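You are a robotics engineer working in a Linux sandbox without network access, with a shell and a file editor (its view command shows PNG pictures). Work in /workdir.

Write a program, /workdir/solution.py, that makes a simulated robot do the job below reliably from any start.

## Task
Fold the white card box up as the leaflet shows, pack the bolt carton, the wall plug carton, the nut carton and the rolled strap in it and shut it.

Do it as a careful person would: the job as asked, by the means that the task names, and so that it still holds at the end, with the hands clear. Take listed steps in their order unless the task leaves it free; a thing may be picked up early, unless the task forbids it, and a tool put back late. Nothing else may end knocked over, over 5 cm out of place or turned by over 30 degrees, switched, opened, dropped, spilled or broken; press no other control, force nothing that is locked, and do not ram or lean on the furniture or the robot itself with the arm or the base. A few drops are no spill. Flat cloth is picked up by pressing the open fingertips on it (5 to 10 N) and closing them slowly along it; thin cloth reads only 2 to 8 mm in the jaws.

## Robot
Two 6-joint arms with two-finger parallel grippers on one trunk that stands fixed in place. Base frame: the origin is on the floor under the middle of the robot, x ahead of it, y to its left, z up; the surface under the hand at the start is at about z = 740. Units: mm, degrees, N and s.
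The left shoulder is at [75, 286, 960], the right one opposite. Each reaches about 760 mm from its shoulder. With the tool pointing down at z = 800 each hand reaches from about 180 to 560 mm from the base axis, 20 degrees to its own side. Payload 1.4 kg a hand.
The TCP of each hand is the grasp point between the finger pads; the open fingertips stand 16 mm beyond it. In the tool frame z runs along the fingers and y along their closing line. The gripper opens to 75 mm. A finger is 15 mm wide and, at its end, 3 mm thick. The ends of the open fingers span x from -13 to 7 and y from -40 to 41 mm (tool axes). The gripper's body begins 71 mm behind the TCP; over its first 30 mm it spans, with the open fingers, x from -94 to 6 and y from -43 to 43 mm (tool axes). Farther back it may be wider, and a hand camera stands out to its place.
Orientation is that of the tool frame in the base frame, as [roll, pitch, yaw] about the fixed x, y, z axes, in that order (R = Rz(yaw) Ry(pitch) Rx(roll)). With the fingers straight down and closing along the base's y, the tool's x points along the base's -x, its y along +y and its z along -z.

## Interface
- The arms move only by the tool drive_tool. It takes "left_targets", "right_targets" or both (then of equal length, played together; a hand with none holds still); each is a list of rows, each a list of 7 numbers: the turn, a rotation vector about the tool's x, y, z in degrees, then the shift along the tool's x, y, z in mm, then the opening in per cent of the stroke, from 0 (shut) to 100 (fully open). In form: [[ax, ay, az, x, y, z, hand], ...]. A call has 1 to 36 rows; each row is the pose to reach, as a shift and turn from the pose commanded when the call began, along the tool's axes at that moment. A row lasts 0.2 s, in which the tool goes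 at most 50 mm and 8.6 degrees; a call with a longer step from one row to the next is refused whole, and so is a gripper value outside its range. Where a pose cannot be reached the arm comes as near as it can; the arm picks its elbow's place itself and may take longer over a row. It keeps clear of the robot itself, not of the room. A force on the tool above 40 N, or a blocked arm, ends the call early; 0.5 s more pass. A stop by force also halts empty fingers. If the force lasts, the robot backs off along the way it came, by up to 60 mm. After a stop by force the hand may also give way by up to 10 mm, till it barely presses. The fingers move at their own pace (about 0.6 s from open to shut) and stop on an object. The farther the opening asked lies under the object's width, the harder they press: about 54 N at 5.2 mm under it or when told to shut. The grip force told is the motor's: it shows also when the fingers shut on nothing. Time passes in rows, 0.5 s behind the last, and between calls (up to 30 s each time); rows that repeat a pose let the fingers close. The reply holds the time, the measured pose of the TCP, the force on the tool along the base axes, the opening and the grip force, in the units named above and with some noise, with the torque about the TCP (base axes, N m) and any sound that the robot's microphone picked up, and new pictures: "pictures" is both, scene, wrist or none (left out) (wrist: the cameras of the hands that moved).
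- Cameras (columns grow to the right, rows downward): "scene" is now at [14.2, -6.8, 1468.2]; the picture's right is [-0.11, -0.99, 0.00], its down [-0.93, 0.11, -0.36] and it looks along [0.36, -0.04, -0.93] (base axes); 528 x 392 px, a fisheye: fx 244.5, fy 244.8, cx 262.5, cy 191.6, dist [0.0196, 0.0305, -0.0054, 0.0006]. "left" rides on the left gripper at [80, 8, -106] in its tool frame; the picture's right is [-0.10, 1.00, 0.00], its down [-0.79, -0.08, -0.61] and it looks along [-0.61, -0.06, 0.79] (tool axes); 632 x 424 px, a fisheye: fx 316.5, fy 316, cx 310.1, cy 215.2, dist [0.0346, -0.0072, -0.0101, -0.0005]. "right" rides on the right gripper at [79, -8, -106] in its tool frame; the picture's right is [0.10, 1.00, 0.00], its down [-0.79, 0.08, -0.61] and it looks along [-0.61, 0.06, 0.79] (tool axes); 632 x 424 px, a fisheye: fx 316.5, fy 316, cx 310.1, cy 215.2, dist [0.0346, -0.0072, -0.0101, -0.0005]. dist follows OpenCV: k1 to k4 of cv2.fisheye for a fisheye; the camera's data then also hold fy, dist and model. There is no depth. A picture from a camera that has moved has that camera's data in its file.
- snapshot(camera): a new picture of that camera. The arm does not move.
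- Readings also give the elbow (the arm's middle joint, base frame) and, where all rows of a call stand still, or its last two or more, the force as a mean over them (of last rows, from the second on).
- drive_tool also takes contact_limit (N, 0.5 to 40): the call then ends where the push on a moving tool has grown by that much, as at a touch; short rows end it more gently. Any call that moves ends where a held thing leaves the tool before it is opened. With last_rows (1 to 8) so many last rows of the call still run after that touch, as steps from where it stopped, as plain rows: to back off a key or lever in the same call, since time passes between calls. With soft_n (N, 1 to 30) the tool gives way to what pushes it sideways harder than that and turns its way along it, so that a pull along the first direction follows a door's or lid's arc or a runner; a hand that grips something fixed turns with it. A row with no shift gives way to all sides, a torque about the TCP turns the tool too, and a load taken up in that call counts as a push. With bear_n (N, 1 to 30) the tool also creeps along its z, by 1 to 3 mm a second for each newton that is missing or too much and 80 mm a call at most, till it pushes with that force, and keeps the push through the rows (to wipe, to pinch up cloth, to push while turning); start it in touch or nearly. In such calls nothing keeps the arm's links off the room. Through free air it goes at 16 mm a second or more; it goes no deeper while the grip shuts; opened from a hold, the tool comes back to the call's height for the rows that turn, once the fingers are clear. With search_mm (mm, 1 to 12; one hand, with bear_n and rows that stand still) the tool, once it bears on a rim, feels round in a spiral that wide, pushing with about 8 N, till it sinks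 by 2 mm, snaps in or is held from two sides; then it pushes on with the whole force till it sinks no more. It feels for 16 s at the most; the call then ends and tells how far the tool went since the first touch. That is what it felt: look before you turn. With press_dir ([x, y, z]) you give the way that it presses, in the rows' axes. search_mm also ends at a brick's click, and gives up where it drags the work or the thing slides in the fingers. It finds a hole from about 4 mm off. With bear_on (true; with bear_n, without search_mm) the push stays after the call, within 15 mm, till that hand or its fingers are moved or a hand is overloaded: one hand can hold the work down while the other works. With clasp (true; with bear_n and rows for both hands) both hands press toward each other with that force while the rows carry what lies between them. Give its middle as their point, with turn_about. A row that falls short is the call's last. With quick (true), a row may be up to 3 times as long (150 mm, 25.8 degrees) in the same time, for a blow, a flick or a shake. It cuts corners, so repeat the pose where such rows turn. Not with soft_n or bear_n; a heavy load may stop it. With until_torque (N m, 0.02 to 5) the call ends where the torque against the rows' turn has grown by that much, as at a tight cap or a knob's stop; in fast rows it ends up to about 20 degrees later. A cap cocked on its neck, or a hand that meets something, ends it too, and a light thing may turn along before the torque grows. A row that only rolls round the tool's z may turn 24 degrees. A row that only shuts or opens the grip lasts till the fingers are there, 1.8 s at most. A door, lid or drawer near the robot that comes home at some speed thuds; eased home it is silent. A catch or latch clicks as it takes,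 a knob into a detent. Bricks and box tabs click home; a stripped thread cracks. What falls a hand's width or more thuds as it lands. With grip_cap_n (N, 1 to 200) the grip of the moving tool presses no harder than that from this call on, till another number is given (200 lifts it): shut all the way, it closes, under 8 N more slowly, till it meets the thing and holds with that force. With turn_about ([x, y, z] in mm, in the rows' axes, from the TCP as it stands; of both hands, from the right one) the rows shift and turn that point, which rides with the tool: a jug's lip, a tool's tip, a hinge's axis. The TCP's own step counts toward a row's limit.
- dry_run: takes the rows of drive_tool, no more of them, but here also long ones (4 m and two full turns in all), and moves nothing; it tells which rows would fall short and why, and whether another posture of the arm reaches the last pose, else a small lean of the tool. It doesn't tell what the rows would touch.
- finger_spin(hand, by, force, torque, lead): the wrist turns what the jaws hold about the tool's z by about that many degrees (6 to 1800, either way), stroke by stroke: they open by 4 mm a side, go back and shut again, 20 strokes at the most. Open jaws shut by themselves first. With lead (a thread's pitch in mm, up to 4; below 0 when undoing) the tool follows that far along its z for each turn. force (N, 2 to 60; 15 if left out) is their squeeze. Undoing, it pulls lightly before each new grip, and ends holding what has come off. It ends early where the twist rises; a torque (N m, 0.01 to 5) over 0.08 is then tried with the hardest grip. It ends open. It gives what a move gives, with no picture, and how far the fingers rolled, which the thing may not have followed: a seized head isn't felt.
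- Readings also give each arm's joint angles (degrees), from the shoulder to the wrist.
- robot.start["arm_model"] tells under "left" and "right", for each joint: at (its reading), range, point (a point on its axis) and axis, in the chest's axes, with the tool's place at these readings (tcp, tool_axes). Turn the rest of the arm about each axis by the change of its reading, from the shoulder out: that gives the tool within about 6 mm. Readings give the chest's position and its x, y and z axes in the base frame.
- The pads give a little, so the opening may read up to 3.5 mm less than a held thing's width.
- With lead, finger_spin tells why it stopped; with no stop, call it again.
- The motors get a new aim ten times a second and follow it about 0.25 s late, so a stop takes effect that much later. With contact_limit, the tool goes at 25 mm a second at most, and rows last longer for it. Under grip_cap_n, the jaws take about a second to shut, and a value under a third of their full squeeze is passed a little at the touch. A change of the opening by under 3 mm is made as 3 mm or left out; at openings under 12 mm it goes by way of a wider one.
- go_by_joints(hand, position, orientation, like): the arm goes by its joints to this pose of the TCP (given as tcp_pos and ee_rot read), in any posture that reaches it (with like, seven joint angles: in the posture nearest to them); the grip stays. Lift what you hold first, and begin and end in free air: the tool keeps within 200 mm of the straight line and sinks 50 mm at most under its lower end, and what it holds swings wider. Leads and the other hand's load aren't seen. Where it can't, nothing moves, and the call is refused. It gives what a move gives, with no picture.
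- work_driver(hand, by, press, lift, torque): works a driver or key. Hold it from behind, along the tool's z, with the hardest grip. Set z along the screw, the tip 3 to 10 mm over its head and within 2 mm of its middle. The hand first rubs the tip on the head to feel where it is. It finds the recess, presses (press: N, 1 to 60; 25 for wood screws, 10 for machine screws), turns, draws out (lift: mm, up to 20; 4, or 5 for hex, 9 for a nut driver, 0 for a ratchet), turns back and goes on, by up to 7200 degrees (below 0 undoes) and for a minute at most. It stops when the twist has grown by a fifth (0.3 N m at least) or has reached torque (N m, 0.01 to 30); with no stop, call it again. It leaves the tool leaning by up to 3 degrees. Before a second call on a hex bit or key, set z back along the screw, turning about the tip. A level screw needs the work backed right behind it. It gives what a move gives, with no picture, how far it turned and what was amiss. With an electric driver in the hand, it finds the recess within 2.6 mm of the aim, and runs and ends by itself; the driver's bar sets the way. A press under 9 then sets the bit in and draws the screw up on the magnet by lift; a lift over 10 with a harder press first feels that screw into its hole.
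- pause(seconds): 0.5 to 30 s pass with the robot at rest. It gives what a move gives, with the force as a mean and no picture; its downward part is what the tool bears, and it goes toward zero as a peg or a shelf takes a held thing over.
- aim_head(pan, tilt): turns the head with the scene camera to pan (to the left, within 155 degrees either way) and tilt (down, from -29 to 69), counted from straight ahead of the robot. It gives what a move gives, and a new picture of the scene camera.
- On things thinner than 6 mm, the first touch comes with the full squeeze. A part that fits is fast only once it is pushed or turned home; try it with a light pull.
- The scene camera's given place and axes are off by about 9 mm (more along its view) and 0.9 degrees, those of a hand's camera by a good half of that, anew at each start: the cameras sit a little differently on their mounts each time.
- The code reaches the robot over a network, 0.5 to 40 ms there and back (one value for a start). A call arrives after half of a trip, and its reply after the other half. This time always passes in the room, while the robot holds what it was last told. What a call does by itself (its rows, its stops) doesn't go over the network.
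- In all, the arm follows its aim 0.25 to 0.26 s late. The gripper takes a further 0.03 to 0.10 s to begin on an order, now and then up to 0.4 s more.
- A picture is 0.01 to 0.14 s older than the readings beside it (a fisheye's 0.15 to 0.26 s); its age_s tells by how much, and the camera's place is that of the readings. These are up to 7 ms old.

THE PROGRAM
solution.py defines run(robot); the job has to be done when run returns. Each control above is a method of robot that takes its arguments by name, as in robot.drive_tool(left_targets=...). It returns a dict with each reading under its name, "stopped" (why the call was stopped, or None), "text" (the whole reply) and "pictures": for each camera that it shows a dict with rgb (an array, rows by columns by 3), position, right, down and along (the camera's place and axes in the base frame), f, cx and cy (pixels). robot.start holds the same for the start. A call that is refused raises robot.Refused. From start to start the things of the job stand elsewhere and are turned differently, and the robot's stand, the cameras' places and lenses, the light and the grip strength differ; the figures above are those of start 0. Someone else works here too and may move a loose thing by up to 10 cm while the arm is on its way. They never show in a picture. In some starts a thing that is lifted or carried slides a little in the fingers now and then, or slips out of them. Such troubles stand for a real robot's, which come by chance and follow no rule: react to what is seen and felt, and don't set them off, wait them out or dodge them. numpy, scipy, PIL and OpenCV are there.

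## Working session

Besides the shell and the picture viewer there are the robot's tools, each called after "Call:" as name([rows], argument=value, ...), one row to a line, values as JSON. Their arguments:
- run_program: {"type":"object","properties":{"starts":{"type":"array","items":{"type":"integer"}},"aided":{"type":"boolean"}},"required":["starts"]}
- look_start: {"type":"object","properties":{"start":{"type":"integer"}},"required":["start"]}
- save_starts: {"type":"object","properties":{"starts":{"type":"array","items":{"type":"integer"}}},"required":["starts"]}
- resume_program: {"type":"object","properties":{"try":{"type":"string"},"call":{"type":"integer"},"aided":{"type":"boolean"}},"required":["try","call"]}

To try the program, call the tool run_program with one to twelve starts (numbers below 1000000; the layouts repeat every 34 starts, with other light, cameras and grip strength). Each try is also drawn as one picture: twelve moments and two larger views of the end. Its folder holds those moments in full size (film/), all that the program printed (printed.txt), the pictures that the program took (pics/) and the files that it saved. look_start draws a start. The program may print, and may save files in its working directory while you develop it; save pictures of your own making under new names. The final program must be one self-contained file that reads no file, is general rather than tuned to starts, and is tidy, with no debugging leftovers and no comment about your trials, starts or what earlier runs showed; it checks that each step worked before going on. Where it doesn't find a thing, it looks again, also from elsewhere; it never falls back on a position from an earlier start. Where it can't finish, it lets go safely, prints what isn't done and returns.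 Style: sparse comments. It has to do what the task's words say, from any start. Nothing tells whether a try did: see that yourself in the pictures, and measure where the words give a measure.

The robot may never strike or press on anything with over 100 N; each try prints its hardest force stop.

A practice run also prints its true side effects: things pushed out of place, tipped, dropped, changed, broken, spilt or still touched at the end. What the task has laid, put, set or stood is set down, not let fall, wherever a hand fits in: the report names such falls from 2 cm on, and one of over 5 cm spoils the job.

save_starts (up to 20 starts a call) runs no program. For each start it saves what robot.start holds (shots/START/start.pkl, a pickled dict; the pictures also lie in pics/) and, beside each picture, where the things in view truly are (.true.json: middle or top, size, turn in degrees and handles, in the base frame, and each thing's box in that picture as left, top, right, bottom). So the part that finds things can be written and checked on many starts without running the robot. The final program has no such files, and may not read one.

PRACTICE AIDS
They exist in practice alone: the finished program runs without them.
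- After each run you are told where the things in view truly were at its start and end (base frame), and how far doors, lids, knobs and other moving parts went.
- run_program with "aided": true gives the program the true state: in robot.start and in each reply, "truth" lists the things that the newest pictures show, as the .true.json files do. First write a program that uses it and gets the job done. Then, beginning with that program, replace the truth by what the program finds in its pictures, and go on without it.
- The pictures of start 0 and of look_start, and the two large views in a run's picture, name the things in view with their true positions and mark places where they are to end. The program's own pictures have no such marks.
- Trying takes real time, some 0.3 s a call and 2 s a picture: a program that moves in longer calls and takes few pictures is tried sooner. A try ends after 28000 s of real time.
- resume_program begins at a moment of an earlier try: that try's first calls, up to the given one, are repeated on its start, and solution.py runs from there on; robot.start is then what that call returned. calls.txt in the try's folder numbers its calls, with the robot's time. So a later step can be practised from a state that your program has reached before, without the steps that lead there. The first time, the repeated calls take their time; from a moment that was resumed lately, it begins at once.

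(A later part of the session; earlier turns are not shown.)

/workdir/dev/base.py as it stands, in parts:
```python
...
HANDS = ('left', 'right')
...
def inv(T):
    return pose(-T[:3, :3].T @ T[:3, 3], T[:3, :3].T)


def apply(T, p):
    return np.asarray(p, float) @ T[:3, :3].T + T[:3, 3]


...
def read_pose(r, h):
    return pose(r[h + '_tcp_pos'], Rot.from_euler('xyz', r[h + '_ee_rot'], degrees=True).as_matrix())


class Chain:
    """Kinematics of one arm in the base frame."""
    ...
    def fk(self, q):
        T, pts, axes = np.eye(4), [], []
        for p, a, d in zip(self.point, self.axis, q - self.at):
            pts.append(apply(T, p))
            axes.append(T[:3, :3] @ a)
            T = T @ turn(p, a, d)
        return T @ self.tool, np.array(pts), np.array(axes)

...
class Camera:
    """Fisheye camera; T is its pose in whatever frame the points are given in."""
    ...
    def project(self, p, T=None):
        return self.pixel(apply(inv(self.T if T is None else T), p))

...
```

```bash
cd /workdir && for i in 9 10 11 12 13 14 15 16 17 18 19 20; do echo "--- exp$i"; cat dev/exp$i.py; done; cat dev/t_v1.py dev/t_v2.py dev/t_fit0.py | cut -c1-260
```

```text
--- exp9

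def catch(b, a, s, V, R, push, down=2.5, wig=4):
    out = np.array([s, 0, 0.]); Rb = b.B[:3, :3]; P = np.array([0, np.sign(R[:, 1] @ out) * 37.5, 16])
    e = np.array([s * 154.5, V, 0])
    a.bias[:] = 0
    a.move([b.at(e + 7 * out + 25 * UP, R, P), b.at(e + 7 * out + 8 * UP, R, P)], 75, point=P); a.settle(1.5)
    a.move(b.at(e + 7 * out - 5 * UP, R, P), step=7, point=P); b.say(a, 'down')
    z = apply(inv(b.B) @ a.tool, P)[2]; e[2] = z - 2
    a.move([b.at(e + [0, w, 0] - f * push * 0.8 * out, R, P) for w, f in ((0, .5), (wig, 1), (-wig, 1), (0, 1))], force=[-f * push * Rb @ out for f in (0.5, 1, 1, 1)], step=20, point=P, still=1)
    b.say(a, 'at edge')
    def T(t, f=push):
        rad = out * np.cos(np.radians(t)) + UP * np.sin(np.radians(t))
        return b.at(np.array([s * 101.5, V, z]) + (53 - 0.8 * f) * rad, R, P), Rb @ (-f * rad + 1.5 * UP)
    return T, P

def run(robot):
    b = Bot(robot); L, Rt = b.left, b.right
    b.resume('021_start0', 62)
    for push, lean in ((6, 8), (10, 8), (14, 8), (10, 0)):
        R = aim(lean, 180, 90)
        T, P = catch(b, L, 1, 0, R, push)
        L.move([T(t)[0] for t in (4, 9)], force=[T(t)[1] for t in (4, 9)], point=P); b.say(L, 'up')
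        for k in range(3):
            b.look(f'push {push} lean {lean}', ('left',)); b.call('pause', seconds=1.5)
        b.say(L)
        L.move(T(0, -9)[0], point=P); lift(L, 20); b.look('rest', ('left',))
    b.mark('end')
--- exp10

UP = np.array([0, 0, 1.0])
def run(robot):
    b = Bot(robot); L, Rt = b.left, b.right
    b.B = pose([452, 74, 740], rz(-4)); rng = np.random.default_rng(1)
    for a in (L, Rt):
        if a is Rt: L.move(place([250, 380, 900], aim(0, 0, 180)))
        else: Rt.move(place([250, -380, 900], aim(0, 0, 180)))
        n = 0
        while n < 22:
            T = b.at([rng.uniform(-130, 90), rng.uniform(-110, 180 if a is L else 60), rng.uniform(35, 70)], aim(rng.uniform(0, 40), rng.uniform(-180, 180), rng.uniform(60, 300)))
            ok = True; q = a.aimed
            for t in np.linspace(0.15, 1, 7):
                G = blend(a.goal, T, t); q, e = a.chain.ik(G, q)
                ok &= e < 0.5 and q[2] > 42 and min((q - a.chain.lo).min(), (a.chain.hi - q).min()) > 4 + 5 * t and arm_beads(a.chain, q, 30)[:, 2].min() > 765
            tries = locals().get("tries", 0) + 1
            if tries > 1500: raise Failed(f"{a.h} {n} {a.aimed} {a.chain.lo} {a.chain.hi}")
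            if not ok: continue
            n += 1
            a.move(T, 30, still=2); e = a.error(); b.look('', (a.h,))
            d = rng.normal(0, 6, 3); a.move(pose(d) @ T, still=2); print('err', e, a.error()); b.look('', (a.h,))
        R = aim(15, -30, 170) if a is L else aim(30, 45, 200)
        a.move([pose([0, 0, 60]) @ a.goal, b.at([0, -20, 60], R), b.at([0, -20, 15], R)], 0, still=2); b.look('', (a.h,))
        for F in ([0, 0, -5], [0, 0, -12], [0, 0, -22], [6, 0, -22], [-6, 0, -22], [0, 6, -22], [0, -6, -22], [0, 0, -22], [0, 0, -8]):
            a.move(b.at([0, -20, 3], R), force=F, step=8, still=3); b.say(a, str(F)); b.look('', (a.h,))
        a.move(b.at([0, -20, 15], R), still=2); b.look('', (a.h,))
        a.move(b.at([0, -20, 150], R))
    b.mark('end')
--- exp11

def run(robot):
    b = Bot(robot); L, Rt = b.left, b.right
    b.B = pose([452.4, 74.2, 740], rz(-4))
    drag(b, L, [0, 30], aim(0, 0, 180), pose([400, 245, 740], rz(0)))
    travel(b, L, b.at([100, 40, 90], aim(0, 0, 90)), 75)
    b.look('drag', ('left',))
    hold(b, Rt, [-15, -58], aim(40, 70, 160), 0, 22)
    b.look('held', ('left',))
    b.mark('held')
    for push, lean, down in ((8, 8, 5), (12, 8, 5), (8, 8, 8), (12, 8, 8), (10, 12, 6), (10, 5, 6), (6, 8, 6), (14, 8, 6)):
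        T, op = side_stroke(b, L, 1, 0, aim(lean, 180, 90), 0, 7, push, down, 4)
        b.look(f'push {push} lean {lean} down {down}', ('left',)); b.say(L)
        L.move(T(0, np.array([10, 0, 3])), point=L.point)
    b.mark('end')
--- exp12

def run(robot):
    b = Bot(robot); L, Rt = b.left, b.right
    b.B = pose([452.4, 74.2, 740], rz(-4)); B1 = pose([395, 245, 740], rz(0))
    for k in range(3):
        drag(b, L, [0, 0], aim(0, 0, 180 - 45 * k), B1)
        L.move(pose(50 * UP) @ L.goal, still=1); b.look('drag', ('left',))
        if np.linalg.norm(b.B[:3, 3] - B1[:3, 3]) < 8: break
    travel(b, L, b.at([-130, 30, 90], aim(0, 0, 90)), 75)
    hold(b, Rt, [-5, -57], aim(54, 77, 170)); b.look('held', ('left',)); b.mark('held')
    side(b, L, -1)
    travel(b, L, b.at([130, 40, 110], aim(0, 0, 90)), 75)
    b.mark('near')
    side(b, L, 1)
    travel(b, L, b.at([100, 90, 110], aim(0, 0, 120)), 36); b.mark('sides')
    release(Rt); hold(b, Rt, [20, -172], aim(45, 75, 165)); b.look('held', ('left',))
    for s, t in ((1, 1), (1, -1), (-1, 1), (-1, -1)):
        print('ear', s, t); ear(b, L, s, t)
    b.look('', ('scene',)); b.mark('ears')
--- exp13
FAKE = {'lifted': {'wall': 9, 'top': 3, 'inner': 3}, 'up': {'wall': 45, 'top': 15, 'inner': 15}}
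def run(robot):
    b = Bot(robot); L, Rt = b.left, b.right
    b.resume('025_start0', 64)
    release(Rt); hold(b, Rt, [10, -174], aim(48, 75, 165)); b.look('held', ('left',))
    for s, t, w in ((1, 1, 3), (1, -1, 10), (-1, 1, 20), (-1, -1, 30)):
        print('ear', s, t, w); ear(b, L, s, t, 152, w)
    b.mark('ears')
    release(Rt); travel(b, Rt, b.at([-20, -200, 60], aim(22, 90, 180)), 75)
    hold(b, L, [10, 30], aim(25, -90, 180), 0, 20); b.look('held', ('right',)); b.mark('held')
    front_lift(b, Rt); b.look('lifted', ('right', 'left')); b.mark('lifted')
--- exp14
def test(b, a, lean, op, push, down, slow, tilt=0, U=-20):
    R = rx(lean) @ aim(tilt, 0, 180); P = lowtip(R, op); Rb = b.B[:3, :3]; inward = np.array([0, 1., 0])
    if op == 0: P = np.array([0, 0, 16.]) + R.T @ inward * 2
    p0 = np.array([U, -187.5 - 7, -down])
    a.move([pose(3 * UP) @ a.goal, b.at([*p0[:2], 13], R, P)], op, point=P, still=1)
    a.move(b.at(p0, R, P), step=9, point=P, still=1); z = apply(inv(b.B) @ a.tool, P)[2]
    p1 = p0 + 7 * inward
    a.move([b.at(p1, R, P)] * 2, force=[f * push * Rb @ inward for f in (0.5, 1)], step=10, point=P, still=2)
    e = apply(inv(b.B) @ a.tool, P); F = a.force
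    a.move(b.at([*p1[:2], 14], R, P), force=push * Rb @ inward, step=slow, point=P, still=3)
    e2 = apply(inv(b.B) @ a.tool, P)
    th = {t['name'][15:]: t.get('now') for t in b.call('snapshot', camera='right').get('truth', [])}
    print(f'{b.n} lean {lean}/{tilt} op {op} push {push} down {down} slow {slow}: z {z:.1f} edge', e[1:], F[1:], 'up', e2[1:], th.get('front wall'), th.get('inner wall'))
    a.move(b.at([U, -200, 13], R, P), point=P)

def run(robot):
    b = Bot(robot); L, Rt = b.left, b.right
    b.resume('026_start0', 113)
    for op in (75, 0):
        for lean in (6, 14, 24):
            for push, down, slow in ((5, 4, 3), (10, 4, 3), (10, 7, 3), (10, 5, 9)):
                test(b, Rt, lean, op, push, down, slow)
            b.look('', ('right',))
    b.mark('end')
--- exp15
def run(robot):
    b = Bot(robot); L, Rt = b.left, b.right
    b.resume('031_start0', 132)
    plan = roll_plan(b, -15, 42, b.ang['wall'], b.ang['top'], b.ang['inner'])
    T0 = plan[0][0]
    travel(b, Rt, pose(b.B[:3, :3] @ [0, -40, 12]) @ T0, 0); Rt.move(pose(b.B[:3, :3] @ [0, -12, 0]) @ T0)
    for i in range(0, len(plan), 4):
        play(Rt, plan[i:i + 4], still=1)
        T = inv(b.B) @ Rt.tool; g = b.now['right_opening']; G = inv(b.B) @ Rt.goal
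        print(i, 'tip', apply(T, [0, g / 2, 16])[1:], apply(G, [0, Rt.opening / 2, 16])[1:], apply(G, [0, -Rt.opening / 2, 16])[1:], 'F', Rt.force[1:], 'op', g, round(Rt.opening), b.now['right_grasp_force'], 'gap', bead_gap(L.beads(), Rt.beads()).round())
        b.look('', ('right',))
    b.mark('curled')
    Rt.grip(4); print(b.now['right_opening']); b.look('', ('right', 'left'))
    Rt.grip(30); Rt.move(Rt.goal @ pose([0, 0, -70]), still=1); b.look('', ('right', 'left'))
    b.mark('rolled')
--- exp16
FAKE = {'lifted': {'wall': 14, 'top': 0, 'inner': 0}, 'up': {'wall': 35, 'top': 12, 'inner': 12}, 'creased': dict(wall=17, top=0, inner=53), 'under': dict(wall=42, top=5, inner=5)}
def run(robot):
    b = Bot(robot); L, Rt = b.left, b.right
    b.resume('025_start0', 18)
    side(b, L, -1)
    travel(b, L, b.at([130, 40, 110], aim(0, 0, 90)), 75)
    b.mark('near')
    side(b, L, 1)
    travel(b, L, b.at([100, 90, 110], aim(0, 0, 120)), 36); b.mark('sides')
    release(Rt); hold(b, Rt, [10, -174], aim(48, 75, 165)); b.look('held', ('left',))
    for s, t in ((1, 1), (1, -1), (-1, 1), (-1, -1)):
        ear(b, L, s, t, 152, 4)
    b.mark('ears')
    release(Rt); travel(b, Rt, b.at([-20, -200, 60], aim(16, 90, 180)), 75)
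    hold(b, L, [-15, 22], aim(22, -90, 180), 0, 20); b.look('held', ('right',)); b.mark('held')
    front_lift(b, Rt); b.mark('lifted')
    front_crease(b, Rt); b.mark('creased')
    roll(b, Rt); b.mark('curled')
    Rt.grip(4); print(b.now['right_opening']); b.look('', ('right', 'left'))
    Rt.grip(30); Rt.move(Rt.goal @ pose([0, 0, -70]), still=1); b.look('', ('right', 'left'))
    b.mark('rolled')
--- exp17
def test(b, a, lean, push, down, slow, V=10, out=6):
    R = aim(lean, 180, 90); P = lowtip(R, 75); Rb = b.B[:3, :3]; inward = np.array([-1., 0, 0])
    p0 = np.array([154.5 + out, V, -down])
    a.move([pose(3 * UP) @ a.goal, b.at([*p0[:2], 13], R, P)], 75, point=P, still=1)
    a.move(b.at(p0, R, P), step=9, point=P, still=1); d = apply(inv(b.B) @ a.tool, P)
    p1 = p0 + out * inward
    zs = np.r_[-down, -down, np.arange(-down, 0.1, slow)]
    a.move([b.at([*p1[:2], z], R, P) for z in zs], force=[min(1, 0.5 + 0.5 * i) * push * Rb @ inward for i in range(len(zs))], step=10, point=P)
    e = apply(inv(b.B) @ a.tool, P); F = a.force
    a.move(b.at([*p1[:2], 8], R, P), force=push * Rb @ inward, step=2, point=P, still=2)
    e2 = apply(inv(b.B) @ a.tool, P)
    th = {t['name'][15:]: t.get('now') for t in b.call('snapshot', camera='left').get('truth', [])}
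    print(f'{b.n} lean {lean} push {push} down {down} slow {slow}:', d[::2], e[::2], F[::2], 'up', e2[::2], th.get('right side'))
    a.move(b.at([165, V, 13], R, P), point=P)

def run(robot):
    b = Bot(robot); L, Rt = b.left, b.right
    b.resume('034_start0', 36)
    travel(b, L, b.at([160, 10, 20], aim(8, 180, 90), lowtip(aim(8, 180, 90), 75)), 75)
    for lean in (1, 5, 10):
        for push, down, slow in ((6, 4, 0.6), (9, 4, 0.6), (12, 4, 0.6), (9, 4, 1.3), (9, 3, 0.6), (12, 5, 1.2)):
            test(b, L, lean, push, down, slow)
        b.look('', ('left',))
    b.mark('end')
--- exp18
def run(robot):
    b = Bot(robot); L, Rt = b.left, b.right
    b.resume('036_start0', 135); L.resync()
    R = aim(25, -90, 135)
    L.move([pose(20 * UP) @ L.goal, b.at([20, 20, 60], R), b.at([58, -20, 85], R), b.at([58, -72, 75], R)], still=1)
    for f in (3, 10, 17):
        L.move([b.at([58, -72, 58], R)] * 2, force=-UP * f, step=8, still=3); b.say(L); b.say(Rt); b.look('', ('right',))
    b.mark('E')
    Rt.move(Rt.goal, 15, still=3); b.say(L); b.look('', ('right', ))
    release(L); b.look('', ('right',))
    Rt.grip(25); b.look('', ('right', 'left'))
    b.mark('end')
--- exp19
FAKE = {'set': {'top': 55, 'wall': 0}, 'raised': dict(wall=14)}
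def run(robot):
    b = Bot(robot); L, Rt = b.left, b.right
    b.resume('036_start0', 103)
    plan = sweep(b, Rt, -15, lambda t: outer(0, t - 8, 8, 51), lambda t: t, np.linspace(28, 104, 12), 12)
    play(Rt, [(plan[0][0], 0, np.zeros(3))], still=1); b.look('under', ('right',))
    release(L); R = aim(35, -90, 180)
    L.move([b.at([-22, -40, 35], R), b.at([-22, -105, 28], R)])
    L.move([b.at([-22, -107, 3], R)] * 3, force=np.outer([0.1, 0.5, 1], -UP * 18), step=6); b.say(L); b.look('pinned', ('right',))
    play(Rt, plan, still=1)
    b.call('pause', seconds=3); b.say(Rt); b.look('bent', ('right',))
    play(Rt, [(T, 0, 0 * F) for T, g, F in plan[:0:-2]]); b.look('set', ('right',)); b.mark('set')
    L.move([L.goal, b.at([-22, -100, 25], R), b.at([-20, -40, 35], R)]); hold(b, L, [-15, 22], aim(22, -90, 180), 0, 20)
    b.look('raised', ('right',)); b.mark('raised')
    if b.ang['wall'] < 9: return
    roll(b, Rt); b.mark('curled')
    Rt.grip(30); b.look('', ('right', 'left'))
    b.mark('rolled')
--- exp20
def run(robot):
    b = Bot(robot); L, Rt = b.left, b.right
    b.resume('044_start0', 165)
    Rt.move([Rt.goal @ pose([0, 0, -70]), b.at([-40, -400, 130], aim(10, 90, 180))])
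    release(L); R = aim(0, 0, 90)
    travel(b, L, b.at([0, -73, 75], R), 75); b.look('', ('left',))
    for f in (2, 8, 14, 22):
        L.move([b.at([0, -73, 57], R)] * 2, force=-UP * f, step=8, still=3); b.say(L); b.look('', ('left',)); print([b.ang[k] for k in ('wall', 'top', 'inner')])
    release(L); b.call('pause', seconds=3); b.look('', ('left',)); print([b.ang[k] for k in ('wall', 'top', 'inner')])
    b.mark('rolled')
exec(open('/workdir/dev/vt.py').read())
print(len(EDGE_AT))
b=setup(0); bel=Belief(); bel.reset('box',[452,74,-4],[3,3,1])
SL=[0.1,0.15,0.2,0.5,0.4,0.4]
for l in pickle.load(open('runs/008_start0/log.pkl','rb')):
    if l['h'] in HANDS and l['r'].get('pictures'):
        h=l['h']; b.now=l['r']; bel.reset(h+' slack',0,SL); t=time.time()
        v=make_view(b,bel,h,l['r']['pictures'][h]); r=bel.fit([v])
        print(h[0],r,bel['box'],round(bel['bench'],1),bel[h+' zero'],bel[h+' slack'],bel[h+' mount'],round(time.time()-t,2))
pickle.dump((bel.x,bel.P),open('dev/bel0.pkl','wb'))
exec(open('/workdir/dev/vt.py').read())
DQ = {'left': np.array([-0.66, -0.3, 0.79, 0.38, 0.57, -0.74]), 'right': np.array([0.34, -0.22, 0.41, -0.55, 1.15, -1.62])}
b=setup(0); ims=[]; ang={}
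for l in pickle.load(open('runs/021_start0/log.pkl','rb')):
    p=l['now']['pictures']
    box,a=truth(l['now']); ang.update(a)
    if 'left' in p:
        b.now=l['now']; bel=Belief(); bel.reset('box',box,[.3,.3,.3]); bel.reset('bench',740,0.1)
        for h in HANDS: bel.reset(h+' zero',DQ[h],0.01); bel.reset(h+' mount',0,0.01)
        for k,x in ang.items(): bel.reset(k,x,0.5)
        bel.reset('left slack',0,[.5,.7,.7,2,2,2])
        v=make_view(b,bel,'left',p['left']); r=bel.fit([v]); r=bel.fit([v],(5,3,2.5))
        L=b.left; q=L.joints; P=np.array([0,0,16.])
        T0=L.chain.fk(q+DQ['left'])[0]; T1=L.chain.fk(q+DQ['left']+bel['left slack'])[0]
        print(l['n'],r,'q',q,'F',np.array(b.now['left_wrist_force']),'slack',bel['left slack'],'tip d',apply(T1,P)-apply(T0,P),'rot',rotvec(T1@inv(T0)))
        if l['n'] in (31,44,71,93,95,103): ims.append(draw(v[0],bel,0.8))
montage(ims)
import sys,pickle; sys.path.insert(0,'dev')
from base import *
from scipy.optimize import least_squares
from scipy.ndimage import map_coordinates,gaussian_filter
from t_rect import rect
half=[(0,-187.5),(40,-187.5),(41,-190),(73,-190),(74,-187.5),(96,-187.5),(98,-136),(98,-131),(103,-132),(143,-132),(153,-113),(153,-75),(154.5,-74),(154.5,74),(153,75),(153,113),(143,132),(103,132),(97,135),(110,139),(122,150),(133,166),(142,186),(142,249),(97
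def samples(half,step=4):
    poly=np.array(half+[(-u,v) for u,v in half[::-1]],float)
    P,N=[],[]
    for a,b in zip(poly,np.roll(poly,-1,0)):
        l=np.linalg.norm(b-a)
        if l<8: continue
        t=(b-a)/l
        for s in np.linspace(3,l-3,max(1,int(l/step))):
            P.append([*(a+s*t),3]); N.append([t[1],-t[0],0])
    return np.array(P),np.array(N)
P,N=samples(half)
def fit(cam,T):
    im=cam.rgb.astype(float)
    g=np.log(gaussian_filter(im[...,2],0.7)+15)
    dark=cv2.dilate(cv2.morphologyEx(((im.max(2)<105)&(im[...,0]<1.25*im[...,2]+5)).astype('uint8'),cv2.MORPH_OPEN,np.ones((5,5))),np.ones((7,7)))
    T0=T.copy()
    for W in (30,20,12,6,3,3):
        uv=cam.project(P,T); n=cam.project(P+0.5*N,T)-uv
        t=cam.project(P+0.5*np.cross([0,0,1],N),T)-uv; t/=np.linalg.norm(t,axis=1)[:,None]
        m=np.stack([t[:,1],-t[:,0]],1); m*=np.sign((m*n).sum(1))[:,None]
        s=np.arange(-W,W+.01,0.5)
        q=uv[:,None]+s[None,:,None]*m[:,None]
        val=map_coordinates(g,[q[...,1],q[...,0]],order=1,cval=np.nan)
        bad=map_coordinates(dark,[q[...,1],q[...,0]],order=0,cval=1)>0
        lin=np.exp(val)
        gr=np.nan_to_num(lin[:,:-2]-lin[:,2:])/np.nanmax(np.c_[lin,np.ones(len(lin))],axis=1)[:,None]; gr[bad[:,1:-1]]=0
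        k=gr.argmax(1); i=np.arange(len(k)); ok=(gr[i,k]>0.06)&(k>0)&(k<gr.shape[1]-1)
        k=np.clip(k,1,gr.shape[1]-2)
        a,b,c=gr[i,k-1],gr[i,k],gr[i,k+1]
        off=s[k+1]+0.5*0.5*(a-c)/(a-2*b+c-1e-9)
        tgt=uv+off[:,None]*m
        def res(x):
            Tx=T0@pose(x[:3],rot(x[3:]))
            return np.r_[((cam.project(P[ok],Tx)-tgt[ok])*m[ok]).sum(1),x[:3]/10,x[3:]/3]
        x0=np.r_[(inv(T0)@T)[:3,3],rotvec(inv(T0)@T)]
        r=least_squares(res,x0,loss='cauchy',f_scale=max(0.4,W/6))
        T=T0@pose(r.x[:3],rot(r.x[3:]))
    e=r.fun[:-6]
    C=np.linalg.inv(r.jac.T@r.jac)
    return T,(np.abs(e)<1).sum(),np.median(np.abs(e)),np.sqrt(np.diag(C))
if __name__=='__main__':
  L=pickle.load(open('runs/008_start0/log.pkl','rb'))
  B=pose([452,74,740],rz(-4.1))
  acc=0;wt=0;out=[]
  for i,l in enumerate(L):
    if l['h'] in HANDS and l['r'].get('pictures'):
        h=l['h'];c=Camera(l['r']['pictures'][h]); T,n,e,sd=fit(c,inv(B)@c.T)
        tool=read_pose(l['r'],h); true=B@T@inv(c.T)@tool
        print(i,h[0],n,round(e,2),'dp',(true[:3,3]-tool[:3,3]).round(1),'dR',rotvec(true@inv(tool)).round(1),'cmd',(tool-l['cmd'])[:3,3].round(1),rotvec(tool@inv(l['cmd'])).round(1),sd[:3].max().round(1))
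        if n>60 and e<0.5:
            out.append((i,T))
            im=rect(c,T,3,3).astype(float)
            u,v=np.meshgrid(np.arange(-220,350,1/3),np.arange(-180,180,1/3)); d=np.stack([v,u,0*u],-1)-T[:3,3]
            w=(T[2,3]/np.linalg.norm(d,axis=-1)**2)**4*cv2.erode((im.max(2)>110).astype('uint8')|cv2.morphologyEx((im.max(2)>110).astype('uint8'),cv2.MORPH_CLOSE,np.ones((25,25))),np.ones((15,15)))
            acc=acc+im*w[...,None];wt=wt+w
  acc=acc+acc[::-1];wt=wt+wt[::-1]
  im=(255*(acc/(wt[...,None]+1e-30)/255)**2).astype('uint8')
  pickle.dump(out,open('dev/fits0.pkl','wb'))
  for u,v in half: cv2.circle(im,(int((v+220)*3),int((u+180)*3)),2,(0,0,255),-1)
  cv2.imwrite('pics/m.png',im[500:,:,::-1])
```

View /workdir/start0/pics/000_scene.png

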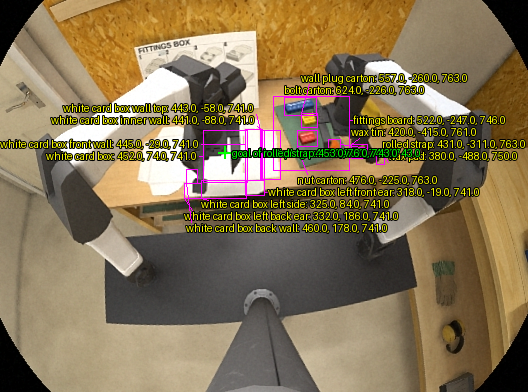

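```bash
cd /workdir && cat > dev/m_starts.py <<'EOF'
import pickle,cv2,numpy as np,sys
cam=sys.argv[1]; ims=[]
for n in range(34):
    s=pickle.load(open(f'shots/{n}/start.pkl','rb')); im=s['pictures'][cam]['rgb'][...,::-1]
    im=cv2.resize(im[20:230,90:420],(264,168),interpolation=cv2.INTER_AREA) if cam=='scene' else cv2.resize(im[::-1,::-1],(264,177),interpolation=cv2.INTER_AREA)
    im=np.ascontiguousarray(im); cv2.putText(im,str(n),(3,14),0,0.5,(0,0,255),1); ims.append(im)
while len(ims)%6: ims.append(ims[0]*0)
cv2.imwrite(f'pics/{cam}.png',np.vstack([np.hstack(ims[i:i+6]) for i in range(0,len(ims),6)]))
EOF
python3 dev/m_starts.py scene; python3 dev/m_starts.py left; ls runs | tail -5; ls -la --time-style=full-iso runs/054_start0 | head -20; tail -3 runs/054_start0/calls.txt | cut -c1-200
```

```text
050_start0
051_start0
052_start0
053_start0
054_start0
total 21084
drwxr-xr-x  4 agent agent     4096 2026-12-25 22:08:10.027212004 +0000 .
drwxr-xr-x 55 agent agent     4096 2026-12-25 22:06:45.995208932 +0000 ..
-rw-r--r--  1 agent agent     7823 1970-01-01 00:00:00.000000000 +0000 calls.txt
drwxr-xr-x  2 agent agent     4096 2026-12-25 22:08:10.015212003 +0000 film
-rw-r--r--  1 agent agent  1302058 1970-01-01 00:00:00.000000000 +0000 film.png
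-rw-r--r--  1 agent agent 20125783 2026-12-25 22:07:58.319211576 +0000 log.pkl
drwxr-xr-x  2 agent agent     4096 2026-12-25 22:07:58.277407605 +0000 pics
-rw-r--r--  1 agent agent     2879 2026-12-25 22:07:58.287211574 +0000 printed.txt
-rw-r--r--  1 agent agent    43708 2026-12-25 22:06:46.003724502 +0000 solution.py
-rw-r--r--  1 agent agent    82569 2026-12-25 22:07:58.291211575 +0000 state.pkl
358 661.7 s snapshot
359 661.8 s snapshot
360 661.8 s snapshot
```

View /workdir/pics/scene.png

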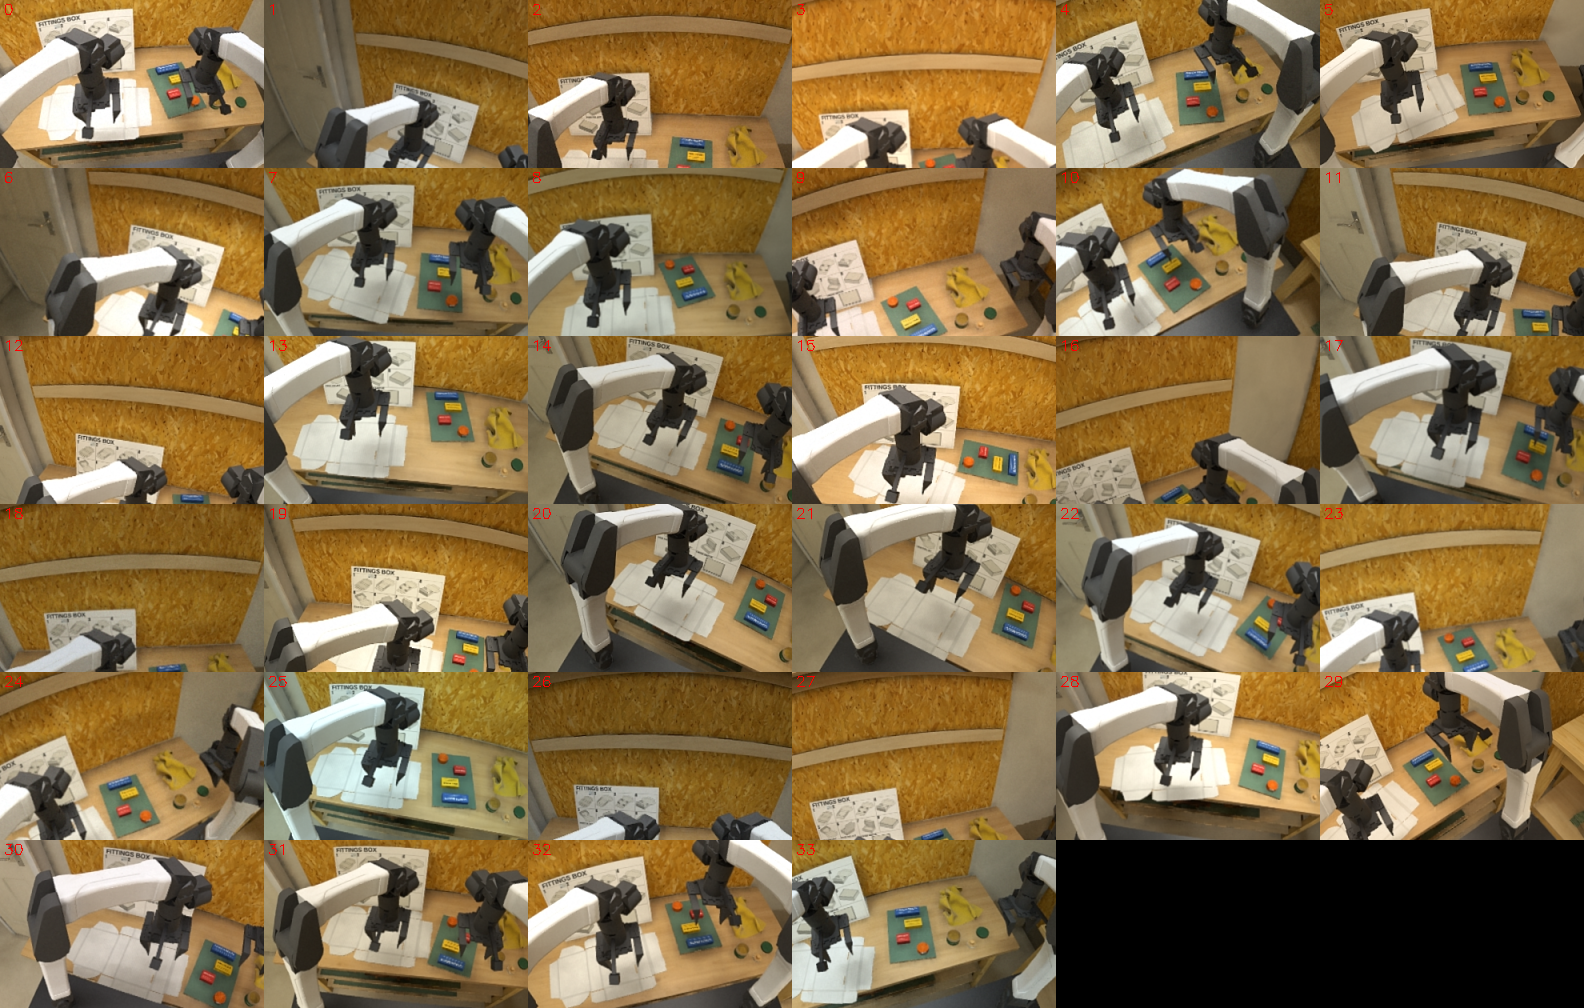

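View /workdir/pics/left.png

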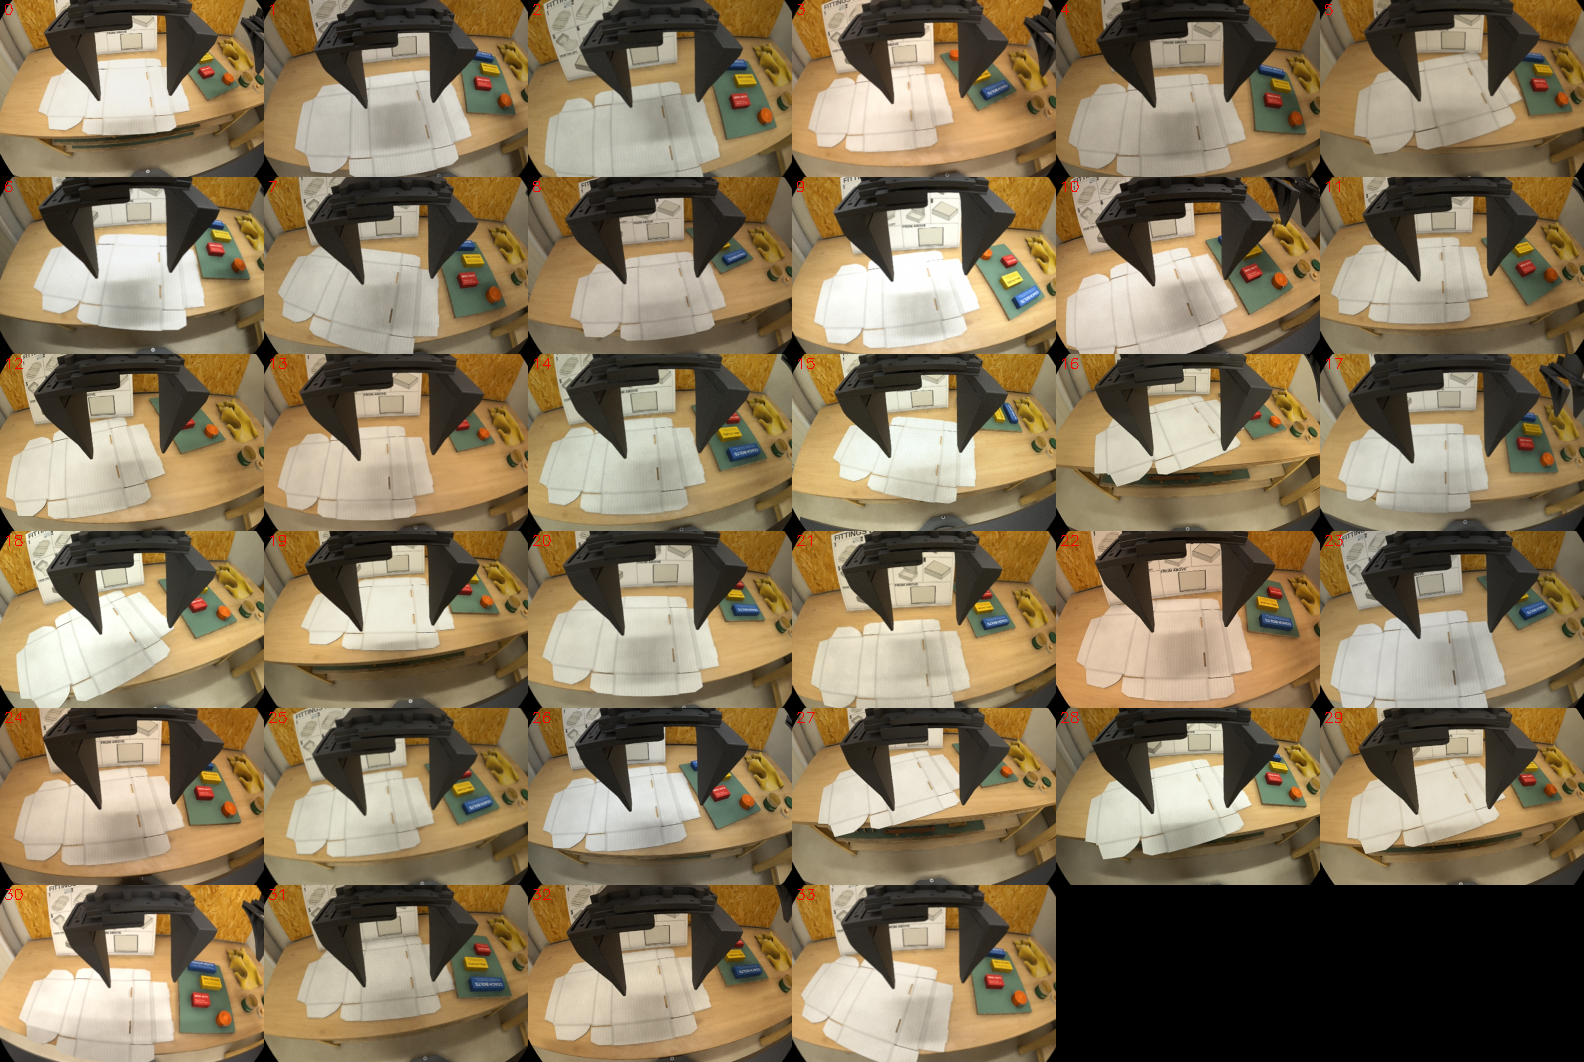

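```bash
cd /workdir && for r in 042 043 044 045 049; do echo "--- $r"; sed -n '/^def run/,$p' runs/${r}_start0/solution.py; grep -v "^   TEXT" runs/${r}_start0/printed.txt | cut -c1-170 | tail -32; done
```

```text
--- 042
def run(robot):
    b = Bot(robot); L, Rt = b.left, b.right
    b.resume('041_start0', 120)
    roll(b, Rt); b.mark('curled')
    Rt.grip(30); b.look('', ('right', 'left'))
    b.mark('rolled')
11 tip [-79.9  44.8] [-83.   42.8] F [-5.7  0.7] op 0.0 0 41.9
  [124] look  400 248 741 0 0 top=51 wall=90 nfe=94 ffe=97
17 tip [-66.6  66.3] [-67.5  66.7] F [-3.2  2.3] op 28.8 29 0.0
  [126] look  400 248 741 0 0 top=59 wall=83 nfe=88 ffe=88
21 tip [-48.1  71.9] [-50.   71.8] F [ 0.8 -0.3] op 44.8 45 0.5
  [128] look  400 248 741 0 0 top=66 inner=3 wall=86 nfe=91 ffe=94
25 tip [-37.8  59.3] [-43.4  58.4] F [-3.5  3. ] op 44.8 43 0.8
  [130] look  400 248 741 0 0 top=81 inner=9 wall=91 nfe=98 ns=88 ffe=102 fs=88
29 tip [-41.1  43.6] [-42.7  43.4] F [-4.8  6.7] op 39.2 40 0.8
  [132] look  400 248 741 0 0 top=96 inner=19 nfe=93 ns=90 ffe=93 fs=90
33 tip [-49.2  30.4] [-48.7  30.8] F [-1.   6.7] op 30.0 31 2.5
  [134] look  400 248 741 0 0 inner=44 top=98
37 tip [-59.4  25.3] [-60.1  22.9] F [0.1 4.8] op 19.8 17 30.1
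  [136] look  400 248 741 0 0 inner=65 top=95 nfe=90 ffe=90
39 tip [-63.   24.8] [-68.5  21.1] F [0.4 4.5] op 16.8 8 38.0
  [138] look  400 248 741 0 0 inner=80 wall=89 top=85
== curled: call 138
  [141] look  400 248 741 0 0 inner=64
== rolled: call 141
--- 043
def run(robot):
    b = Bot(robot); L, Rt = b.left, b.right
    b.resume('042_start0', 138)
    G = Rt.goal
    for dz in (3, 6, 9, 13, 17, 5):
        Rt.move(pose(dz * UP) @ G, still=2); b.say(Rt, b.now['right_grasp_force']); b.look('', ('right',))
    Rt.grip(30); b.look('', ('right', 'left'))
    b.mark('rolled')
  [139] r 34.3 at [-10.4 -70.5  25.6] want [-11.3 -72.7  23.9] F [ 0.2 -1.2 -2.6] op 16.2 gap 59
  [140] look  400 248 741 0 0 inner=84 top=83
  [141] r 22.8 at [-11.9 -72.2  26.9] want [-11.3 -72.7  26.9] F [ 1.8  2.3 -4.6] op 10.2 gap 60
  [142] look  400 248 741 0 0 inner=107 top=70
  [143] r 21.7 at [-12.1 -71.9  27.3] want [-11.3 -72.7  29.9] F [ 2.2  2.6 -7.2] op 10.0 gap 61
  [144] look  400 248 741 0 0 
  [145] r 21.6 at [-12.6 -71.7  28.1] want [-11.3 -72.7  33.9] F [ 2.   1.3 -9.9] op 10.0 gap 61
  [146] look  400 248 741 0 0 
  [147] r 19.0 at [-14.2 -73.   28.8] want [-11.3 -72.7  37.9] F [  0.9   1.2 -10.7] op 9.6 gap 62
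  [148] look  398 246 741 -1 0 inner=109
  [149] r 18.6 at [ -9.8 -73.6  25.7] want [ -8.  -70.9  25.9] F [-3.3 -4.1  5.9] op 9.6 gap 62
  [150] look  398 246 741 -1 0 
  [153] look  398 246 741 -1 0 
== rolled: call 153
--- 044
def run(robot):
    b = Bot(robot); L, Rt = b.left, b.right
    b.resume('043_start0', 153)
    Rt.move(pose([0, 0, -8]) @ Rt.goal, still=2)
    for g in (7, 4, 8, 12, 30):
        Rt.grip(g); b.say(Rt, b.now['right_grasp_force']); b.look('', ('right',)); print([b.ang[k] for k in ('wall', 'top', 'inner')])
    b.look('', ('left',))
    b.mark('rolled')
  [155] r 28.0 at [ -9.5 -73.3  13.5] want [ -8.  -70.9  17.9] F [-1.9 -4.3  0.2] op 8.8 gap 57
  [156] look  398 246 741 -1 0 top=71
[89.9, 71.0, 109.1]
  [157] r 28.3 at [ -9.5 -73.3  13.5] want [ -8.  -70.9  17.9] F [-1.5 -3.   0.9] op 8.8 gap 57
  [158] look  398 246 741 -1 0 
[89.9, 71.0, 109.1]
  [159] r 28.5 at [ -9.7 -73.2  14. ] want [ -8.  -70.9  17.9] F [-1.3  0.7  1. ] op 8.8 gap 57
  [160] look  398 246 741 -1 0 
[89.9, 71.1, 109.1]
  [161] r 0.1 at [ -9.9 -73.   14.1] want [ -8.  -70.9  17.9] F [ 0.1 -0.4  0.3] op 11.8 gap 57
  [162] look  398 246 741 -1 0 inner=105 top=74
[89.7, 74.0, 105.0]
  [163] r 0.1 at [-10.2 -73.2  13.7] want [ -8.  -70.9  17.9] F [ 1.  -0.2  0.2] op 29.8 gap 57
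  [164] look  398 246 741 -1 0 
[89.7, 75.0, 104.0]
  [165] look  398 246 741 -1 0 
== rolled: call 165
--- 045
def run(robot):
    b = Bot(robot); L, Rt = b.left, b.right
    b.resume('044_start0', 165)
    Rt.move([Rt.goal @ pose([0, 0, -70]), b.at([-40, -400, 130], aim(10, 90, 180))])
    release(L); R = aim(0, 0, 90)
    travel(b, L, b.at([0, -73, 75], R), 75); b.look('', ('left',))
    for f in (2, 8, 14, 22):
        L.move([b.at([0, -73, 57], R)] * 2, force=-UP * f, step=8, still=3); b.say(L); b.look('', ('left',)); print([b.ang[k] for k in ('wall', 'top', 'inner')])
    release(L); b.call('pause', seconds=3); b.look('', ('left',)); print([b.ang[k] for k in ('wall', 'top', 'inner')])
    b.mark('rolled')
  [169] look  398 246 741 -1 0 
  [170] l  at [ -3.8 -71.8  56.2] want [  0. -73.  57.] F [-1.5 -0.4  5.1] op 74.8 gap 188
  [171] look  398 246 741 -1 0 top=80 inner=99
[89.6, 80.4, 98.7]
  [172] l  at [ -3.4 -71.   56.3] want [  0. -73.  57.] F [-4.1 -1.  12.2] op 74.8 gap 187
  [173] look  398 246 741 -1 0 
[89.8, 80.5, 98.7]
  [174] l  at [ -3.4 -69.6  55.9] want [  0. -73.  57.] F [-3.1 -1.9 19. ] op 74.6 gap 187
  [175] look  398 246 741 -1 0 top=86 inner=94
[90.5, 85.5, 93.7]
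  [176] l  at [ -3.9 -68.6  54.8] want [  0. -73.  57.] F [-3.6 -2.5 26.2] op 74.4 gap 187
  [177] look  398 246 741 -1 0 top=89 inner=90
[90.5, 89.1, 90.1]
  [180] look  399 247 741 -1 0 
[89.5, 89.1, 90.2]
== rolled: call 180
--- 049
def run(robot):
    b = Bot(robot); L, Rt = b.left, b.right
    b.resume('045_start0', 180)
    travel(b, Rt, pose([330, -100, 900], aim(10, 40, 220)), 32)
    G = wall_grip(b, L, 0, 0); slide(b, L, G, pose([420, 190, 740])); L.grip(30); L.move(pose(50 * UP) @ L.goal); b.look('slid', ('left',))
    travel(b, L, pose([330, 430, 900], aim(30, -40, 220)), 0)
    G = wall_grip(b, Rt, -55, 40)
    lid_up(b, L, Rt, G); b.mark('back')
    travel(b, L, L.chain.fk(np.array([-40, 15, 100, 60, 90, 0.]))[0], 36)
    slide(b, Rt, G, pose([440, 215, 740], rz(74))); b.look('turned', ('scene', 'right')); b.mark('turned')
    wing(b, L, -1); b.mark('near')
    wing(b, L, 1); b.mark('far')
    travel(b, L, L.chain.fk(np.array([-40, 15, 100, 60, 90, 0.]))[0], 36)
    slide(b, Rt, G, pose([415, 220, 740], rz(35))); b.look('turned', ('scene', 'right')); b.mark('back again')
    flap(b, L); b.mark('flap')
  [184] l grip at [ -2.3 -70.   26.5] want [  0.  -73.3  27. ] F [0.7 0.1 4.6] op 9.0 gap 152
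  [188] look slid 421 196 742 0 0 
  [192] r grip at [-57.7 -75.   24.6] want [-55.  -73.3  27. ] F [-1.6 -1.   1.7] op 9.0 gap 181
  [196] look under 422 185 766 0 19 inner=92
  [198] look down 424 190 744 1 2 flap=3 lid=11
  [201] look bent 425 185 742 0 0 lid=9 back=87
  [203] look back up 425 185 742 0 0 lid=0
== back: call 203
  [207] look turned 445 219 742 73 0 back=38
== turned: call 207
  [210] look before 445 219 741 73 0 
   LOW elbow, gap, limit, plate, card left [150.7 150.9  21.8  -4.2  45.8] [ 77.3  -9.4 153.2  23.7 122.2 -31.5]
   REACH  can: row 1 (row 1: the arm would meet the robot's body; short by 10.0 mm and 1.0 degrees)
  [213] look pinched 445 219 741 73 0 
  [216] look bent 445 219 741 73 0 
  [216] l  at [-68.4 129.8 184.6] want [-65.6 112.5 157. ] F [ 0.9 -0.3  0.6] op 0.0 gap 156
  [220] look rest near wing 445 219 741 73 0 
== near: call 220
  [222] look before 445 219 741 73 0 
  [225] look pinched 445 219 741 73 0 
  [228] look bent 445 219 741 73 0 
  [228] l  at [ 62.1 130.  184.3] want [ 65.6 112.5 157. ] F [ 2.6 -0.6  0.2] op 0.0 gap 169
  [232] look rest far wing 444 219 741 73 0 
== far: call 232
  [236] look turned 416 221 742 35 0 
== back again: call 236
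  [240] look pinched 416 221 741 35 0 
  [243] look bent 416 221 741 35 0 back=32
  [247] look rest flap 416 221 742 34 0 
== flap: call 247
```

```bash
cd /workdir && cat > /tmp/z.py <<'EOF'
import sys,pickle,cv2,numpy as np
exec(open('dev/base.py').read())
ims=[]
for n in (1,4,6,13):
    s=pickle.load(open(f'shots/{n}/start.pkl','rb'))
    for h in ('left',):
        c=Camera(s['pictures'][h]); T=read_pose(s,h)
        print(n,(inv(T)@c.T)[:3,3].round(1),c.f,c.c,s[h+'_opening'],s['pictures'][h].keys())
        for sg in (1,-1):
            P=np.array([[7,sg*37.5,16],[7,sg*40.5,16],[-5,sg*37.5,16],[7,sg*37.5,-10]],float)
            uv=c.project(apply(T,P)); u,v=uv[0].round().astype(int)
            im=cv2.resize(c.rgb[v-70:v+30,u-50:u+50,::-1] if 0 else c.rgb[v-20:v+80,u-50:u+50,::-1],None,fx=4,fy=4,interpolation=cv2.INTER_CUBIC)
            im=(255*(im/255.)**0.6).astype('uint8')
            for p in uv: cv2.circle(im,tuple(np.int32((p-[u-50,v-20]+.5)*4)),2,(0,0,255),-1)
            ims.append(im[::-1,::-1])
cv2.imwrite('pics/m.png',np.vstack([np.hstack(ims[:4]),np.hstack(ims[4:])]))
for n in range(0,34,3):
    s=pickle.load(open(f'shots/{n}/start.pkl','rb'))
    print(n,s['chest position'],s['head pan, tilt'],[np.round(s[h+'_tcp_pos']).tolist() for h in HANDS],[(inv(Chain(s,h).fk(Chain(s,h).at)[0])@read_pose(s,h))[:3,3].round(1).tolist() for h in HANDS])
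print(s.keys())
EOF
python3 /tmp/z.py
```

```text
1 [  79.     7.1 -106.1] [316.5 316. ] [310.1 215.2] 75.0 dict_keys(['position', 'right', 'down', 'along', 'f', 'cx', 'cy', 'fy', 'dist', 'model', 'age_s', 'rgb'])
4 [  80.5    7.7 -106.5] [316.5 316. ] [310.1 215.2] 74.9 dict_keys(['position', 'right', 'down', 'along', 'f', 'cx', 'cy', 'fy', 'dist', 'model', 'age_s', 'rgb'])
6 [  80.3    7.8 -106.3] [316.5 316. ] [310.1 215.2] 75.0 dict_keys(['position', 'right', 'down', 'along', 'f', 'cx', 'cy', 'fy', 'dist', 'model', 'age_s', 'rgb'])
13 [  79.6    8.5 -106. ] [316.5 316. ] [310.1 215.2] 75.1 dict_keys(['position', 'right', 'down', 'along', 'f', 'cx', 'cy', 'fy', 'dist', 'model', 'age_s', 'rgb'])
0 [0.1, -0.0, 959.9] [-6.5, 68.8] [[267.0, 67.0, 987.0], [309.0, -247.0, 952.0]] [[0.1, 0.1, -0.0], [0.0, 0.0, 0.0]]
3 [-0.0, 0.2, 960.2] [-1.5, 43.7] [[310.0, 124.0, 986.0], [361.0, -161.0, 953.0]] [[-0.1, -0.1, -0.1], [0.1, 0.2, 0.0]]
6 [0.1, 0.2, 960.0] [21.8, 52.9] [[323.0, 84.0, 953.0], [336.0, -211.0, 952.0]] [[0.0, 0.1, 0.1], [-0.0, 0.2, -0.0]]
9 [-0.0, 0.1, 960.2] [-17.9, 56.5] [[329.0, 219.0, 981.0], [283.0, -423.0, 998.0]] [[0.0, 0.0, 0.0], [0.0, 0.2, 0.1]]
12 [0.1, 0.1, 960.1] [14.3, 44.4] [[313.0, 116.0, 953.0], [295.0, -157.0, 1009.0]] [[-0.0, -0.1, 0.0], [-0.0, 0.0, -0.2]]
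15 [-0.2, 0.1, 960.0] [8.8, 59.4] [[255.0, 99.0, 1009.0], [242.0, -484.0, 991.0]] [[0.0, 0.0, 0.0], [0.1, 0.1, -0.0]]
18 [0.0, -0.1, 960.1] [-2.1, 43.1] [[327.0, 77.0, 953.0], [247.0, -478.0, 975.0]] [[0.1, -0.0, -0.0], [-0.1, -0.1, 0.0]]
21 [0.1, 0.1, 960.0] [28.0, 68.8] [[300.0, 147.0, 1006.0], [267.0, -449.0, 987.0]] [[0.2, 0.1, -0.0], [-0.2, -0.1, 0.1]]
24 [-0.1, 0.1, 960.0] [-29.5, 59.5] [[268.0, 53.0, 953.0], [226.0, -498.0, 974.0]] [[-0.1, -0.1, 0.1], [-0.1, -0.1, 0.2]]
27 [-0.2, 0.2, 959.8] [-16.8, 40.0] [[272.0, 37.0, 953.0], [228.0, -495.0, 991.0]] [[-0.1, 0.1, 0.0], [0.1, -0.2, 0.0]]
30 [-0.0, 0.1, 959.8] [19.4, 68.8] [[271.0, 46.0, 986.0], [319.0, -232.0, 985.0]] [[-0.0, 0.1, -0.1], [-0.1, -0.0, 0.1]]
33 [0.0, -0.1, 960.1] [-17.2, 68.8] [[360.0, 162.0, 953.0], [278.0, -437.0, 952.0]] [[-0.0, -0.1, 0.0], [0.0, -0.0, -0.1]]
dict_keys(['stopped', 'text', 'clock', 'left_tcp_pos', 'left_ee_rot', 'left_wrist_force', 'left_wrist_torque', 'left_opening', 'left_grasp_force', 'left_joint angles', 'left_elbow', 'right_tcp_pos', 'right_ee_rot', 'right_wrist_force', 'right_wrist_torque', 'right_opening', 'right_grasp_force', 'right_joint angles', 'right_elbow', 'chest position', 'chest axes', 'head pan, tilt', 'pictures', 'arm_model'])
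```

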